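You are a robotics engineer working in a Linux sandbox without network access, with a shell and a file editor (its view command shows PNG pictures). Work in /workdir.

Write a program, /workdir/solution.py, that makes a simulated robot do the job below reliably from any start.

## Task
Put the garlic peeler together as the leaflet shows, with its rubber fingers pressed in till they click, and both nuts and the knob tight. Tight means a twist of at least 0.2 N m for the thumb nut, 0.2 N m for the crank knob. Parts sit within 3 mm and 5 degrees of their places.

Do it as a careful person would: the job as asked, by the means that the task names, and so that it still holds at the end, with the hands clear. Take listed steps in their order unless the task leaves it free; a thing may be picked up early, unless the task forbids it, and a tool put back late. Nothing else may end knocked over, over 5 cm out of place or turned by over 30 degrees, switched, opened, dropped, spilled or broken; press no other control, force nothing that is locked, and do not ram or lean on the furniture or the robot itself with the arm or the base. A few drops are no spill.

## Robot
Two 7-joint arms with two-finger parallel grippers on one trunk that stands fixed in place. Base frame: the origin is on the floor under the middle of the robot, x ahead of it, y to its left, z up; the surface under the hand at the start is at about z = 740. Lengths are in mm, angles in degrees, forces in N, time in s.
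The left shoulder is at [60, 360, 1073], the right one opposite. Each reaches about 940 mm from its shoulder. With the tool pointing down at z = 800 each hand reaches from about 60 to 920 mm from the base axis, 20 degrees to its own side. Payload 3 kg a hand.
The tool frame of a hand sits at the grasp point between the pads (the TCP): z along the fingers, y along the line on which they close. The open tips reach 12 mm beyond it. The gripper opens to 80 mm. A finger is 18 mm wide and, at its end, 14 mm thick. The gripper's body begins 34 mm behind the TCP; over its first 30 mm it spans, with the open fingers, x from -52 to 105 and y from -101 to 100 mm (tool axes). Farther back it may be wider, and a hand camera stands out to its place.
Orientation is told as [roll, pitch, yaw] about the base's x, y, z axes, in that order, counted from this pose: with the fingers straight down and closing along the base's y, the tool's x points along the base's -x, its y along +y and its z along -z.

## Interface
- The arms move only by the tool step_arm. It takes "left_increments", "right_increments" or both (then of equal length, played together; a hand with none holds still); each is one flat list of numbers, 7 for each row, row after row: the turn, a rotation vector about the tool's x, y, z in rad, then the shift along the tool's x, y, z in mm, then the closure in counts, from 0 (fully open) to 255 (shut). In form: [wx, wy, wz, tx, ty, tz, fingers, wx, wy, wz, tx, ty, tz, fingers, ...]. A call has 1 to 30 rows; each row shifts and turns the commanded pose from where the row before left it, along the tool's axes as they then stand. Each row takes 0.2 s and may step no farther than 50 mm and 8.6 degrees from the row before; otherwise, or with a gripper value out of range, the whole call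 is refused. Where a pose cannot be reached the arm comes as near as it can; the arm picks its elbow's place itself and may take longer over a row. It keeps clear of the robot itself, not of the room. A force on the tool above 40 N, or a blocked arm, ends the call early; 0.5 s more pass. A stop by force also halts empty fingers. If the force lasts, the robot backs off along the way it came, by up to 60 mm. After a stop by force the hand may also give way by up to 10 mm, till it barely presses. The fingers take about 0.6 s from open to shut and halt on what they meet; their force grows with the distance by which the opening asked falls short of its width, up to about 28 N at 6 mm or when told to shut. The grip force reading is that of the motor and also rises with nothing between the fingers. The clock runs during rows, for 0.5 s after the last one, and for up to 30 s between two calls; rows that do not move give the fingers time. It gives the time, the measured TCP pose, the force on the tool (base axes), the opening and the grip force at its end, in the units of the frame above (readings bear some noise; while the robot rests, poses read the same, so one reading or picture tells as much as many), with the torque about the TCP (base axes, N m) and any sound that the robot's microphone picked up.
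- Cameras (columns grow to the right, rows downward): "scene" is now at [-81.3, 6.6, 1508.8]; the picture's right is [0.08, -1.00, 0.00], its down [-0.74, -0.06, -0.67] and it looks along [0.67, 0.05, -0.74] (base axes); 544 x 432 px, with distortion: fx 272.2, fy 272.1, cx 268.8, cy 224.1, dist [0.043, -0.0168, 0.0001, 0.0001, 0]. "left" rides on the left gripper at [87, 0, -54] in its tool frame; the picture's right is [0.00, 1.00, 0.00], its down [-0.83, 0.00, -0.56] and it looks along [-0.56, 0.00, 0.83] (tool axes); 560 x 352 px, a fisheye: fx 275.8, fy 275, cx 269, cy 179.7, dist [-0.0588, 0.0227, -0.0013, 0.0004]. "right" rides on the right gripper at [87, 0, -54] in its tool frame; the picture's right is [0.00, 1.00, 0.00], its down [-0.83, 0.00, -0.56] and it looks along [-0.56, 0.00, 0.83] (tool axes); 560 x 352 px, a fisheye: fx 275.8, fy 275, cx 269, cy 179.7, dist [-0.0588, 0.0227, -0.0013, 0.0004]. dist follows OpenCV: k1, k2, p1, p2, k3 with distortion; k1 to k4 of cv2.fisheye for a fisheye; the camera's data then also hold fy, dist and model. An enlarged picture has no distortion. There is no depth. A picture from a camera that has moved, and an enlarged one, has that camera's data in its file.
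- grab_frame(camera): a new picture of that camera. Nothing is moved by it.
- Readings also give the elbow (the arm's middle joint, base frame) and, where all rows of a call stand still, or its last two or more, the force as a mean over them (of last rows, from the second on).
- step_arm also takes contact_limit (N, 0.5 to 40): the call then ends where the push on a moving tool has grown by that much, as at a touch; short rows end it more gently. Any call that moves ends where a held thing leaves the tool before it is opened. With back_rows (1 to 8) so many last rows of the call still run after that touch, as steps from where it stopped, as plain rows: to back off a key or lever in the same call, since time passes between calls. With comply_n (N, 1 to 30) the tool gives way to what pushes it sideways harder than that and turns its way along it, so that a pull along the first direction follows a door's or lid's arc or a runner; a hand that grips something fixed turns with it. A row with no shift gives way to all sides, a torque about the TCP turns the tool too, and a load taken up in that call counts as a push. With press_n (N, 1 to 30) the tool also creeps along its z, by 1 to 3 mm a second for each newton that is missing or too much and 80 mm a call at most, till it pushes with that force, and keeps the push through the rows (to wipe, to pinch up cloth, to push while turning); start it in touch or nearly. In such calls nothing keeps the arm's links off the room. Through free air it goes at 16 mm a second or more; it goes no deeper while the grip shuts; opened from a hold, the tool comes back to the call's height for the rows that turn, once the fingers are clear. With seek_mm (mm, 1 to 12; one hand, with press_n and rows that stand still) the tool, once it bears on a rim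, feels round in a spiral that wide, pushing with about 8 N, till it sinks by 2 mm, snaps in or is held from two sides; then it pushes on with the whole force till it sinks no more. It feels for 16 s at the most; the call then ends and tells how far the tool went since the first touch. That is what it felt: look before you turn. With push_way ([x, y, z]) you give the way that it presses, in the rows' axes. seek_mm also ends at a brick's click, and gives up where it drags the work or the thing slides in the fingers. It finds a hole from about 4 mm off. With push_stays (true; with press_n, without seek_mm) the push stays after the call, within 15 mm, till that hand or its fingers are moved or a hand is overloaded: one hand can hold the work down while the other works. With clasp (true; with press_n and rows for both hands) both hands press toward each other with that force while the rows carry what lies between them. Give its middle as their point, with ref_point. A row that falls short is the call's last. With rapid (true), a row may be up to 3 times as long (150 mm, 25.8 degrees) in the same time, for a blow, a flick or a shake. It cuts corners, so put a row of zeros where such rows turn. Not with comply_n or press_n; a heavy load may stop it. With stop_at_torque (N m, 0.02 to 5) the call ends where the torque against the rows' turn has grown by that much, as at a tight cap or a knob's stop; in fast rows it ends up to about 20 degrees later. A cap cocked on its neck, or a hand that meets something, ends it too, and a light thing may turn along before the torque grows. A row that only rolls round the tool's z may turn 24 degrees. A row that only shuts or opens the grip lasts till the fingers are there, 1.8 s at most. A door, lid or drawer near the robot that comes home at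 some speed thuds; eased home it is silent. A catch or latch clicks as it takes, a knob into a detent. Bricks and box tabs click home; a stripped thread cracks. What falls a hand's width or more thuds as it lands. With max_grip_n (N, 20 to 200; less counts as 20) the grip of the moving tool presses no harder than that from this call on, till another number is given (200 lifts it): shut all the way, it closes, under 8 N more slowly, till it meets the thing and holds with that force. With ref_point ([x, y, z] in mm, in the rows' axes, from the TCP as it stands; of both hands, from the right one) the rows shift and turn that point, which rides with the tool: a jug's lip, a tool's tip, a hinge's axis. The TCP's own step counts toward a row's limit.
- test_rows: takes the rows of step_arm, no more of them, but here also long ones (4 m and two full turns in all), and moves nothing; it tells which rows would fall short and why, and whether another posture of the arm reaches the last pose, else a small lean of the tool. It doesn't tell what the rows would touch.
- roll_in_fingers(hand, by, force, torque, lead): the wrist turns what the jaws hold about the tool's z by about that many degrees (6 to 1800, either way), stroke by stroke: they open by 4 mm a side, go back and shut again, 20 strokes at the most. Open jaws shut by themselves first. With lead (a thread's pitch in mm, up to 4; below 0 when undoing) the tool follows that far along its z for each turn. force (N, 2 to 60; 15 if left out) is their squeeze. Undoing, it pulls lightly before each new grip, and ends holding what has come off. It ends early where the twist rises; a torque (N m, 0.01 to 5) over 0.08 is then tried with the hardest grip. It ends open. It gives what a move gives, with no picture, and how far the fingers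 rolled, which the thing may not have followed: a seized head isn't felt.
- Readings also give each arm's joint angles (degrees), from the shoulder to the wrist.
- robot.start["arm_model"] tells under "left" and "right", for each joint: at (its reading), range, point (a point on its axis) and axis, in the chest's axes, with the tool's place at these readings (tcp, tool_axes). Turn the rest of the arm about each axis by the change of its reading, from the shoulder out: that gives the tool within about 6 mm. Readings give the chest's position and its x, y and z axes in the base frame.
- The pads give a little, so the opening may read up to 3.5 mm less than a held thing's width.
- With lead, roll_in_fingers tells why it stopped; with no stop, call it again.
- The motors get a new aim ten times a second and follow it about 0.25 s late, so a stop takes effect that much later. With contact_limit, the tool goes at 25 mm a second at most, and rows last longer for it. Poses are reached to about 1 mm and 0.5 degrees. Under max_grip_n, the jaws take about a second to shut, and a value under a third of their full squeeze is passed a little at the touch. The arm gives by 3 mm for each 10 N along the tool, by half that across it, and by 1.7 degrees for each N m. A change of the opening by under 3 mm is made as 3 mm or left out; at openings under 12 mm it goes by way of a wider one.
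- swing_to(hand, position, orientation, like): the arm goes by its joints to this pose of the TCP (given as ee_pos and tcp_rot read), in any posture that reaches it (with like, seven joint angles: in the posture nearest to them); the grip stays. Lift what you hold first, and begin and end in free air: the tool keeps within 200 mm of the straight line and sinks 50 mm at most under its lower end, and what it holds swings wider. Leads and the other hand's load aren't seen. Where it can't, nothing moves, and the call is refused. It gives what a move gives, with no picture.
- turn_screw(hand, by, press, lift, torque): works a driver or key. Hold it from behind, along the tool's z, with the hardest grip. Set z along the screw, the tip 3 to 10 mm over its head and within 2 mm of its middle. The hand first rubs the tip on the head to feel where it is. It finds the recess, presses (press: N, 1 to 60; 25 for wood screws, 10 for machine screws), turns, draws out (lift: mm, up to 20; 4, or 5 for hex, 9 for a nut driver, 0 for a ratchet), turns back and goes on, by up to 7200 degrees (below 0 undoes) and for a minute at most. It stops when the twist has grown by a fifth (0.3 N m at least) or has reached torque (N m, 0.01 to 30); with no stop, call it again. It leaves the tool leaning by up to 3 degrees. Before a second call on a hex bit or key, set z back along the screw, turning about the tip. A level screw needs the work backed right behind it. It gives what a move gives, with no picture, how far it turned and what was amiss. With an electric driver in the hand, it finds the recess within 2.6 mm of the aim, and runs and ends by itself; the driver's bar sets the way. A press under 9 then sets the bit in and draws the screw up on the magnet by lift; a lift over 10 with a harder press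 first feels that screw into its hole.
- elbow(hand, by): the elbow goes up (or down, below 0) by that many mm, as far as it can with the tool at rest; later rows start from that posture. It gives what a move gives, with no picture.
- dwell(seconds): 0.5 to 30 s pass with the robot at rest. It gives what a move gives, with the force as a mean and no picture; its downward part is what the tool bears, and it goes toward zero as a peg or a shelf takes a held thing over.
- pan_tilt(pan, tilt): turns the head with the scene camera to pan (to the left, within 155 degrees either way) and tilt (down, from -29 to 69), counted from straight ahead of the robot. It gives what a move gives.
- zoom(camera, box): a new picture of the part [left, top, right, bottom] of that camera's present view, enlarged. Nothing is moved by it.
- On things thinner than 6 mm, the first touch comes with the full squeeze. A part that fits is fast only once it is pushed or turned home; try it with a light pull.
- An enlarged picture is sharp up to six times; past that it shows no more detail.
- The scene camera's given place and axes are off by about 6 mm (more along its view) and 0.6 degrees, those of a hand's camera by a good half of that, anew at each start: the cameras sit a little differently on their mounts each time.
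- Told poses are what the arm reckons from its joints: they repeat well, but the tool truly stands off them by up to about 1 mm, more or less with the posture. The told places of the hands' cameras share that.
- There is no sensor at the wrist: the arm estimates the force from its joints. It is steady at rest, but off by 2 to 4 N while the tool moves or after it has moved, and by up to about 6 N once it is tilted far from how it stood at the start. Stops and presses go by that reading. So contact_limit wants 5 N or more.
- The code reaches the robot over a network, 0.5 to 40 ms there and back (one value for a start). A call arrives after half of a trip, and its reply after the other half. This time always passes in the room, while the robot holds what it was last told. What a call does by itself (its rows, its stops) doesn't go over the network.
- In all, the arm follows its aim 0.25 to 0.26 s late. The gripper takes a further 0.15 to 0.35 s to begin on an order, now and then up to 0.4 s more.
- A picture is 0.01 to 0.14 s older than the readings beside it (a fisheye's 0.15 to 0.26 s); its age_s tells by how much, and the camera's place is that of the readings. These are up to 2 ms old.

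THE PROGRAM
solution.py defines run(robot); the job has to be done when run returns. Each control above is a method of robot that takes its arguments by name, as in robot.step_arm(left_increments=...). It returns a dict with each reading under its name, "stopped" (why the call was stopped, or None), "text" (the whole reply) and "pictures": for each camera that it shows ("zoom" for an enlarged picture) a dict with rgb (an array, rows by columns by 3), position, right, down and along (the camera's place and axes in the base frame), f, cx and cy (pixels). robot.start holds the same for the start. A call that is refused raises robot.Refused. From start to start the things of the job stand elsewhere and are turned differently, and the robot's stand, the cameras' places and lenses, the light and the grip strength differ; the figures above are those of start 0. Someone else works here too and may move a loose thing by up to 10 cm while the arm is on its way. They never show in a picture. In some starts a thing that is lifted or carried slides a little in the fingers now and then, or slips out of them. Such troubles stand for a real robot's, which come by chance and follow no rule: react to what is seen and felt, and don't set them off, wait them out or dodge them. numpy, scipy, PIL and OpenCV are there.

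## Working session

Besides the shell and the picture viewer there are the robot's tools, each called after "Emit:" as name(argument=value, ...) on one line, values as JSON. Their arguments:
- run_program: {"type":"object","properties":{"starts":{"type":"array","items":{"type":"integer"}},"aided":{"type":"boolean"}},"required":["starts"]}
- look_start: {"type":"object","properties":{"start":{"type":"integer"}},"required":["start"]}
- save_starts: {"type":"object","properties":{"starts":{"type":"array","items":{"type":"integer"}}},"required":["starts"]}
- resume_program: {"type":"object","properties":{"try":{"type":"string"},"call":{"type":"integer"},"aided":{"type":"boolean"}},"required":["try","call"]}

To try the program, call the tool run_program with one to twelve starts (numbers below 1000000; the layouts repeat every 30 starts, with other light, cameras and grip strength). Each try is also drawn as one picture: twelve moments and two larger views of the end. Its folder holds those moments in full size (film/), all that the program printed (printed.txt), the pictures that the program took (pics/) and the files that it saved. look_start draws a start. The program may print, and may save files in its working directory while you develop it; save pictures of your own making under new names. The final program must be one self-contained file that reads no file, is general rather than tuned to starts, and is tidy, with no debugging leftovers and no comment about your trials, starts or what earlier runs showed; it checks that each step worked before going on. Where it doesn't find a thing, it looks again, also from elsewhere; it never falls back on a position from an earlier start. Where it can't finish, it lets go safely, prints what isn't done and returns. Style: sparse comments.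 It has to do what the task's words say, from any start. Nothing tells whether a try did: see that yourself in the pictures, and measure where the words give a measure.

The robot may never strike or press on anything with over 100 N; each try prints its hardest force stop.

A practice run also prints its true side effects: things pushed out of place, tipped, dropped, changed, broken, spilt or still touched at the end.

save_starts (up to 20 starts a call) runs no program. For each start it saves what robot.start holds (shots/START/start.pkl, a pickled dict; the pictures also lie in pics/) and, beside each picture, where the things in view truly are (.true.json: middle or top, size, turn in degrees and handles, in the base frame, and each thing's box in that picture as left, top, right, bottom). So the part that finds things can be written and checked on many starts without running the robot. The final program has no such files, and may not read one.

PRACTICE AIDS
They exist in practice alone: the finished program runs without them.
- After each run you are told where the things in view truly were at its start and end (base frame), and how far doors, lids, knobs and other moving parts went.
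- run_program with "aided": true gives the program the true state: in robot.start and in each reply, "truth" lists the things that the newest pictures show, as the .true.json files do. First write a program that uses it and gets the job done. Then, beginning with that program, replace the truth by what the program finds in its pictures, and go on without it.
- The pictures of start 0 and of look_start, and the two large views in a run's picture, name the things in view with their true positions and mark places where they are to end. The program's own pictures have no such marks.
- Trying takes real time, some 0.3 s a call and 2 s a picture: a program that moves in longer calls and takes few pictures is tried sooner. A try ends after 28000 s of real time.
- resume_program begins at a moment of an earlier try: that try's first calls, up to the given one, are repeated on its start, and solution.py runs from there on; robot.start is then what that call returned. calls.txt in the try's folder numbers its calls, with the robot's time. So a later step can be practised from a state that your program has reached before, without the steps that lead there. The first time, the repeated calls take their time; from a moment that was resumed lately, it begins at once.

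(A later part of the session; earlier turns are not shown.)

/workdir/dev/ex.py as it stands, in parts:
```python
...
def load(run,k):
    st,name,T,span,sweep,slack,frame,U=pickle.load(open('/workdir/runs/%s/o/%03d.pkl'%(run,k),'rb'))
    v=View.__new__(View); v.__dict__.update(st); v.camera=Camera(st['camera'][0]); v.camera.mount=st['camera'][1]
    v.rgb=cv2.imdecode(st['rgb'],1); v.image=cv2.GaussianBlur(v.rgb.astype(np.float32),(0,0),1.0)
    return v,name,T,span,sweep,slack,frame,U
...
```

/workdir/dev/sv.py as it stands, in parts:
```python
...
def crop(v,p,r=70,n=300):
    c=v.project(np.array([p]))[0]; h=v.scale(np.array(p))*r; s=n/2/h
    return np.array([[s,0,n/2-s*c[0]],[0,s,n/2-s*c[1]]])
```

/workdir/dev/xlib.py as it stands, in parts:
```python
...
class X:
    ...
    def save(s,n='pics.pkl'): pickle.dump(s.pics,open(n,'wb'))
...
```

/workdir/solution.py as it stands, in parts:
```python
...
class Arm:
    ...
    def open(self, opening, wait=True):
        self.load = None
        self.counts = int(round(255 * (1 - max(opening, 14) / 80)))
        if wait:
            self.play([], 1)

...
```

```bash
cd /workdir; cmp solution.py /tmp/final_v2.py && echo same; ls runs | grep 048; ls runs/048_start140 runs/048_start140/film; for d in runs/048_start*; do echo $d; cat $d/printed.txt | head -12; done; tail -n 30 runs/048_start140/calls.txt | cut -c1-260
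```

```text
same
048_start140
048_start143
048_start146
048_start149
048_start152
048_start155
048_start158
048_start161
048_start164
048_start167
runs/048_start140:
calls.txt
film
film.png
pics
printed.txt
solution.py

runs/048_start140/film:
00_0s.png
01_57s.png
02_131s.png
03_204s.png
04_325s.png
05_508s.png
06_783s.png
07_964s.png
08_1134s.png
09_1430s.png
10_1801s.png
11_2063s.png
runs/048_start140
Trouble: the finger slipped out of the fingers
Trouble: the bar does not go over the studs
runs/048_start143
Trouble: the nut slipped out of the fingers
Trouble: the drum slipped out of the fingers
Trouble: the bar slipped out of the fingers
Trouble: the bar slipped out of the fingers
Trouble: the bush slipped out of the fingers
Trouble: the bush is not where it was
runs/048_start146
Trouble: the drum slipped out of the fingers
runs/048_start149
Trouble: the rotor is not where it was
runs/048_start152
runs/048_start155
Trouble: the nut slipped out of the fingers
runs/048_start158
Trouble: the finger could not be gripped
Trouble: the bar is not where it was
runs/048_start161
Trouble: the pan is not where it was
runs/048_start164
Trouble: the finger is not where it was
Trouble: the drum slipped out of the fingers
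Trouble: the bush slipped out of the fingers
runs/048_start167
Trouble: the pan slipped out of the fingers
Trouble: the finger has slid in the hand
863 2026.1 s step_arm
864 2027.7 s step_arm
865 2028.6 s step_arm
866 2030.2 s step_arm
867 2031.0 s step_arm
868 2032.5 s step_arm
869 2032.5 s zoom
870 2033.8 s step_arm
871 2035.4 s step_arm
872 2036.3 s step_arm
873 2039.4 s step_arm
874 2040.7 s step_arm
875 2042.8 s step_arm
876 2042.8 s zoom
877 2044.3 s step_arm
878 2045.5 s step_arm
879 2050.8 s step_arm
880 2052.0 s step_arm
881 2053.1 s step_arm
882 2054.6 s step_arm
883 2060.9 s step_arm
884 2061.9 s pan_tilt
885 2062.9 s dwell
886 2062.9 s grab_frame
887 2062.9 s zoom
888 2062.9 s zoom
889 2063.0 s zoom
890 2063.0 s zoom
891 2063.0 s zoom
892 2063.0 s zoom
```

View /workdir/runs/048_start143/film.png

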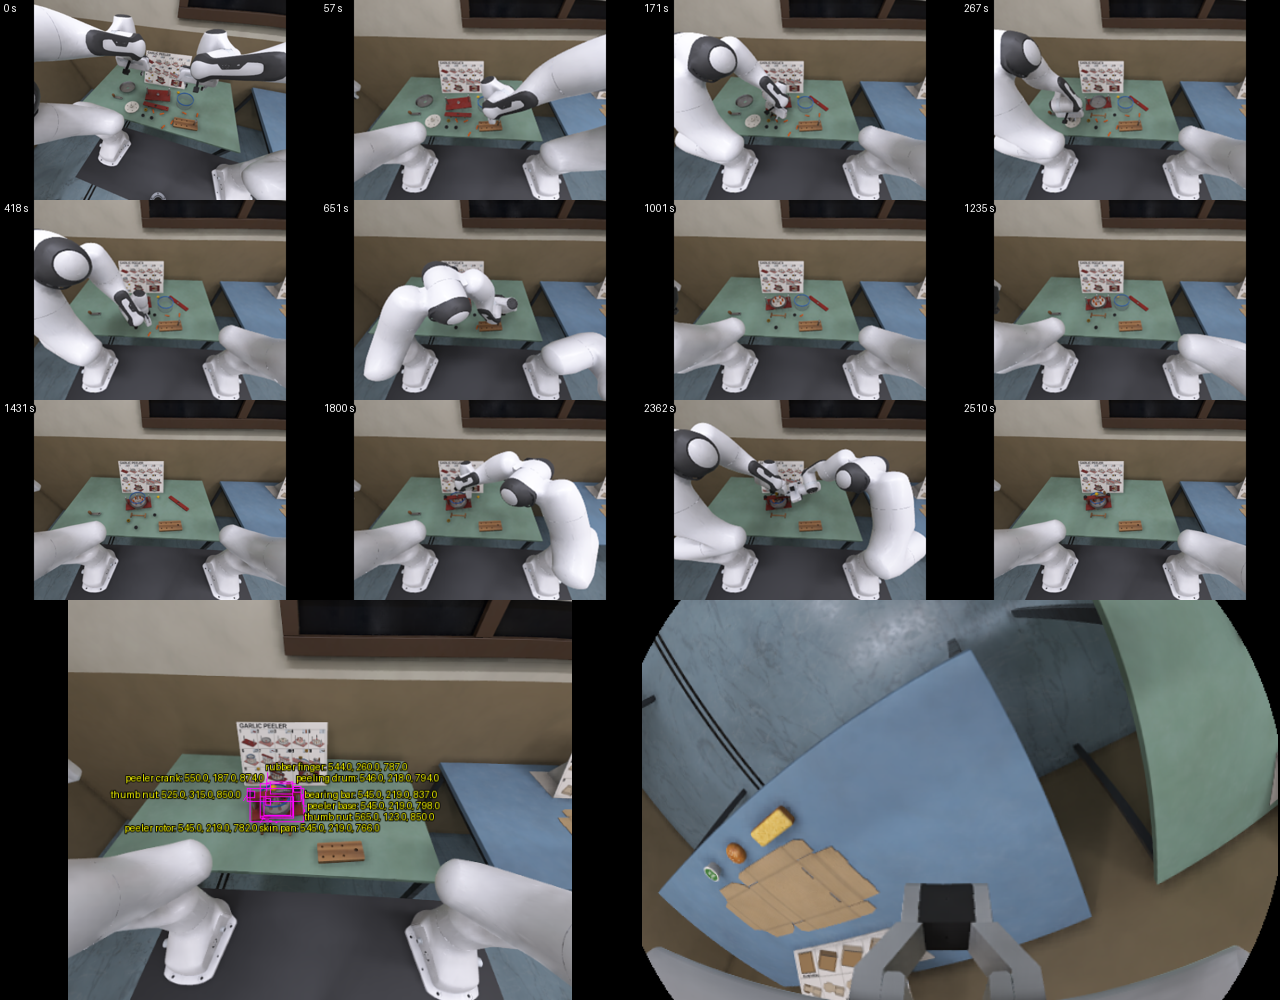

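```bash
cd /workdir; ls runs/048_start140/pics | tail -n 24; sed -n 1985,2107p solution.py
```

```text
909_zoom.json
909_zoom.png
916_zoom.json
916_zoom.png
926_zoom.json
926_zoom.png
933_zoom.json
933_zoom.png
940_zoom.json
940_zoom.png
950_scene.json
950_scene.png
951_zoom.json
951_zoom.png
952_zoom.json
952_zoom.png
953_zoom.json
953_zoom.png
954_zoom.json
954_zoom.png
955_zoom.json
955_zoom.png
956_zoom.json
956_zoom.png
            view, _ = arm.look(apply(thing.pose, thing.shape.points), 10, thing)
            T, share = locate(view, thing.shape, thing.pose, 6, 30, (6, 6, 0.5, 0.01, 0.01, 3))
            angle = bearing(T[:, 0]) if share > FOUND else np.nan
            firm = firm + 1 if stopped or abs(wrap(angle - before, 60)) < 11 else 0
            if share > FOUND:
                thing.pose = flat(*T[:2, 3], thing.place[2], angle)
            if firm == 2:
                return True
            arm.trim(shift(*thing.place) @ upright)
            stopped, before = arm.twist(), angle
            arm.glide(shift(*thing.place) @ upright)
        return False

    def fit(self, kind):
        for _ in range(2):
            arm = self.fetch(kind)
            thing = arm.load
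            goal = self.insert(arm)
            if kind not in THREADED:
                self.press_home(arm, goal)
            elif not self.screw_on(arm, goal):
                print(f'Not done: the {kind} does not get tight')
            self.let_go(arm, arm.girth + PLAY + 2)
            if kind == 'finger' and not self.snapped:
                raise Lost(thing, 'has not clicked')
            if kind not in THREADED:
                thing.pose = goal
            if kind in THREADED or kind == 'finger' or self.sits(arm, thing):
                thing.pose = shift(z=goal[2, 3] - thing.place[2]) @ thing.pose
                thing.fitted = self.support(kind).fitted = True
                return self.support(kind).riders.append(thing)
        raise Trouble(f'the {kind} does not sit in its place')

    def sits(self, arm, thing):
        place = thing.place
        self.spot(arm, thing, 9, 6)
        return norm(thing.place - place) < 4.5

    def look_at_seat(self, kind):
        """Returns a part that has fallen onto the place where it was to go."""
        goals = self.goals(kind)
        thing = Thing(kind, shift(z=10) @ goals[0])
        self.things = [other for other in self.things if other.fitted or other.kind != kind] + [thing]
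        shape, arm = thing.shape, self.arms[int(thing.place[1] < 0)]
        around = Shape([], [apply(T, shape.points[::5]) + 10 * UP for T in goals])
        span, sweep = max(15, shape.radius / 3), 20 if kind == 'bar' else shape.period / 2
        arm.other.park()
        arm.travel(viewpoint(arm, facing(0), thing, around, np.eye(4)))
        view, _ = arm.look(around.points, span + 10, thing)
        guesses = [shift(z=z) @ goals[0] @ spin(tilt) for z in range(0, int(SEATS[kind].contact) + 6, 6)
                   for tilt in ((0, 0, 0), (8, 0, 0), (-8, 0, 0), (0, 8, 0), (0, -8, 0))]
        slack = (6, 6, 3, 4, 4, 3 if sweep else 0.01)
        thing.pose, share = best_of((locate(view, shape, T, span, sweep, slack, T) for T in guesses), 0.9)
        if share < 0.65:
            raise Lost(thing, 'is not on its seat')
        self.support(kind).fitted = True
        return thing

    def survey(self, kind=None):
        fallen = []
        if kind in self.strayed:
            with suppress(Trouble):
                fallen.append(self.look_at_seat(kind))
        standing = [shaft for shaft in self.all('shaft') if shaft.place[2] < TABLE + 2.5 and lean(shaft.pose) < 5
                    and 'shaft' not in self.strayed]
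        self.take_stock(self.scene_views(), fallen + standing + self.all('leaflet'))
        self.look_around()
        for thing in self.loose(self.strayed.intersection(BULKY, [kind])) if not fallen else ():
            self.measure(self.arms[int(thing.place[1] < 0)], thing, facing(0))

    def tidy_up(self):
        """Brings back the bar's rails if the bar has fallen on them and pushed them away."""
        if 'bar' not in self.strayed:
            return
        self.survey()
        rails = self.first('rails')
        places = alike(rails, rails.origin)
        if min(norm(apply(T - rails.pose, rails.cloud), axis=1).max() for T in places) > 28:
            plan = self.take(rails, lambda arms: choose(arms, rails, places, RAIL_GRIPS))
            self.put_down(required(plan, rails).arm, plan.goal @ plan.grip.tool @ plan.arm.hold)

    def persist(self, step, *arguments):
        """Does a step; after trouble it frees the hands, looks at the table anew and tries again."""
        self.doubts.clear()
        for attempt in range(12):
            try:
                if attempt:
                    self.free_hands()
                    self.survey(*arguments)
                return step(*arguments)
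            except (Trouble, self.robot.Refused) as trouble:
                print(f'Trouble: {trouble}')
                if isinstance(trouble, Lost):
                    self.strayed.add(trouble.thing.kind)
        raise Trouble('giving up')

    def free_hands(self):
        for arm in self.arms:
            if arm.load and self.on_thread(arm.load):
                self.strayed.add(arm.load.kind)
                self.let_go(arm, arm.girth + PLAY)
            elif arm.load:
                arm.other.park()
                self.put_back(arm)
        for arm in self.arms:
            arm.park()


def run(robot):
    job = Assembly(robot)
    done = 0
    try:
        job.persist(job.get_bearings)
        for kind in STEPS:
            job.persist(job.fit, kind)
            done += 1
        job.persist(job.tidy_up)
    except Trouble:
        print('Not done:', ', '.join(STEPS[done:]) or "putting back the bar's rails")
    try:
        job.persist(job.free_hands)
    except Trouble:
        print('Not done: clearing the hands')
```

```bash
cd /workdir; timeout 100 python - <<'EOF'
import glob, json, os, re
from PIL import Image, ImageDraw
S=[140,143,146,149,152,155,158,161,164,167]
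W=300
out=Image.new('RGB',(5*W,2*W))
for i,s in enumerate(S):
    d=f'runs/048_start{s}'
    fs=sorted(glob.glob(d+'/pics/*.png'),key=lambda f:int(os.path.basename(f).split('_')[0]))
    # drop a closing head-camera survey, keep the last hand-camera zoom
    def hand(f):
        j=json.load(open(f[:-4]+'.json')) if os.path.exists(f[:-4]+'.json') else {}
        p=j.get('position') or j.get('pos') or [0,0,2000]
        return 'zoom' in f and p[2]<1300
    f=next(f for f in reversed(fs) if hand(f))
    im=Image.open(f).convert('RGB'); im.thumbnail((W,W))
    ImageDraw.Draw(im).text((4,4),f'{s} {os.path.basename(f)}',fill='yellow')
    out.paste(im,((i%5)*W,(i//5)*W))
out.save('/tmp/knobs.png')
out=Image.new('RGB',(5*320,2*260))
for i,s in enumerate(S):
    f=sorted(glob.glob(f'runs/048_start{s}/film/11_*.png'))[-1]
    im=Image.open(f).convert('RGB'); w,h=im.size
    im=im.crop((int(w*.25),int(h*.25),int(w*.75),int(h*.72))).resize((320,260),Image.LANCZOS)
    ImageDraw.Draw(im).text((4,4),str(s),fill='yellow')
    out.paste(im,((i%5)*320,(i//5)*260))
out.save('/tmp/ends.png')
EOF
grep -n "def twist" -A 22 solution.py; sed -n 1966,1986p solution.py
```

```text
941:    def twist(self):
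942-        """Gives what lies between the jaws a quarter turn with the whole grip; tells whether the torque ended it."""
943-        counts = self.counts
944-        self.shut()
945-        free = self.play([self.aim @ turn('z', a) for a in range(5, 91, 5)], 2, stop_at_torque=0.55)
946-        self.counts = counts
947-        self.play([], 1)
948-        return not free
949-
950-    def trim(self, goal, point=(0, 0, 0)):
951-        """Works off what the joints' friction leaves of the way to the goal."""
952-        for limit in (0.35, 0.5, 0.7):
953-            error = apply(goal, point) - apply(self.pose, point)
954-            if norm(error[:2]) < limit and abs(error[2]) < 1.2:
955-                return
956-            self.slide(error * 0.8)
957-
958-    def room(self, tool):
959-        """The gap round the hand and its load; empty jaws count as a block, as they may shut on the way."""
960-        if self.load:
961-            opening, points = self.width, apply(tool @ self.hold, self.load.cloud)
962-        else:
963-            opening = max(self.width, 80 * (1 - self.counts / 255))

    def turn_down(self, arm, goal):
        thing, left = arm.load, arm.load.place[2] - goal[2, 3]
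        upright = arm.coordinates(goal @ GRIPS[thing.kind][0].tool) * UNTWISTED + (0, 0, 0, 0, 0, 40)
        upright = shift(*-goal[:3, 3]) @ arm.from_coordinates(upright)
        for angle in (720, 720, 720, 360, 360, 360):
            arm.open(42, wait=False)
            reply = self.call('roll_in_fingers', hand=arm.side, by=angle, force=25, torque=0.28, lead=PITCH)
            left = max(0, left - PITCH * reply['fingers rolled'] / 360)
            thing.pose = shift(*thing.place[:2], goal[2, 3] + left)
            arm.glide(shift(*thing.place) @ upright)
            if (reply['stopped'] or left < 1) and self.tighten(arm, thing, upright):
                return left < 3
        return False

    def tighten(self, arm, thing, upright):
        """Twists until, twice running, the torque has risen or the part has stayed behind the slipping jaws."""
        firm, stopped, before = 0, False, np.nan
        for _ in range(7):
            view, _ = arm.look(apply(thing.pose, thing.shape.points), 10, thing)
            T, share = locate(view, thing.shape, thing.pose, 6, 30, (6, 6, 0.5, 0.01, 0.01, 3))
```

View /tmp/knobs.png

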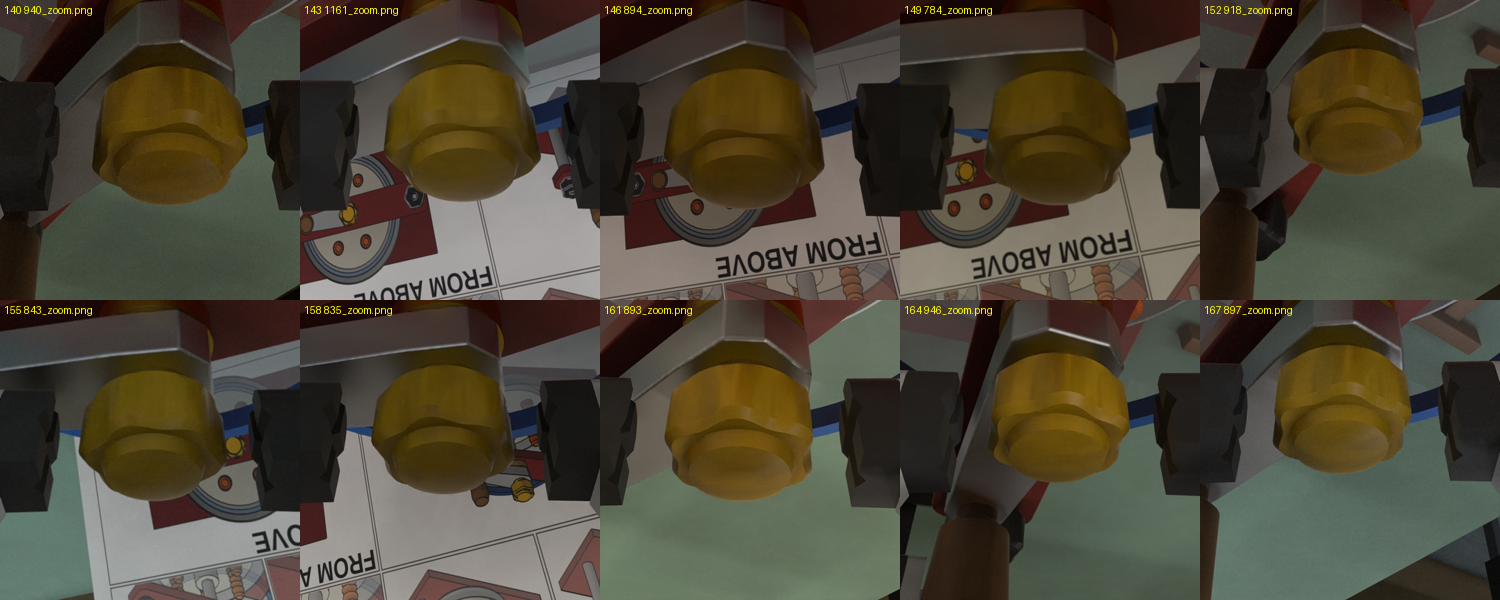

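View /tmp/ends.png

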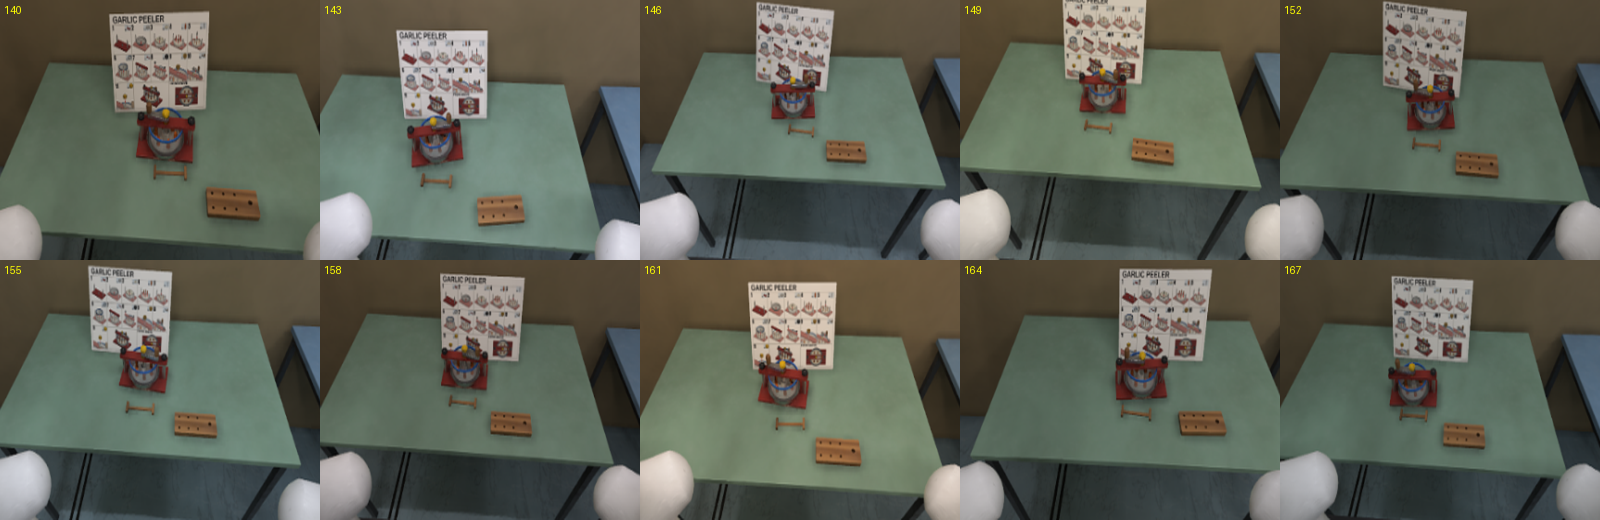

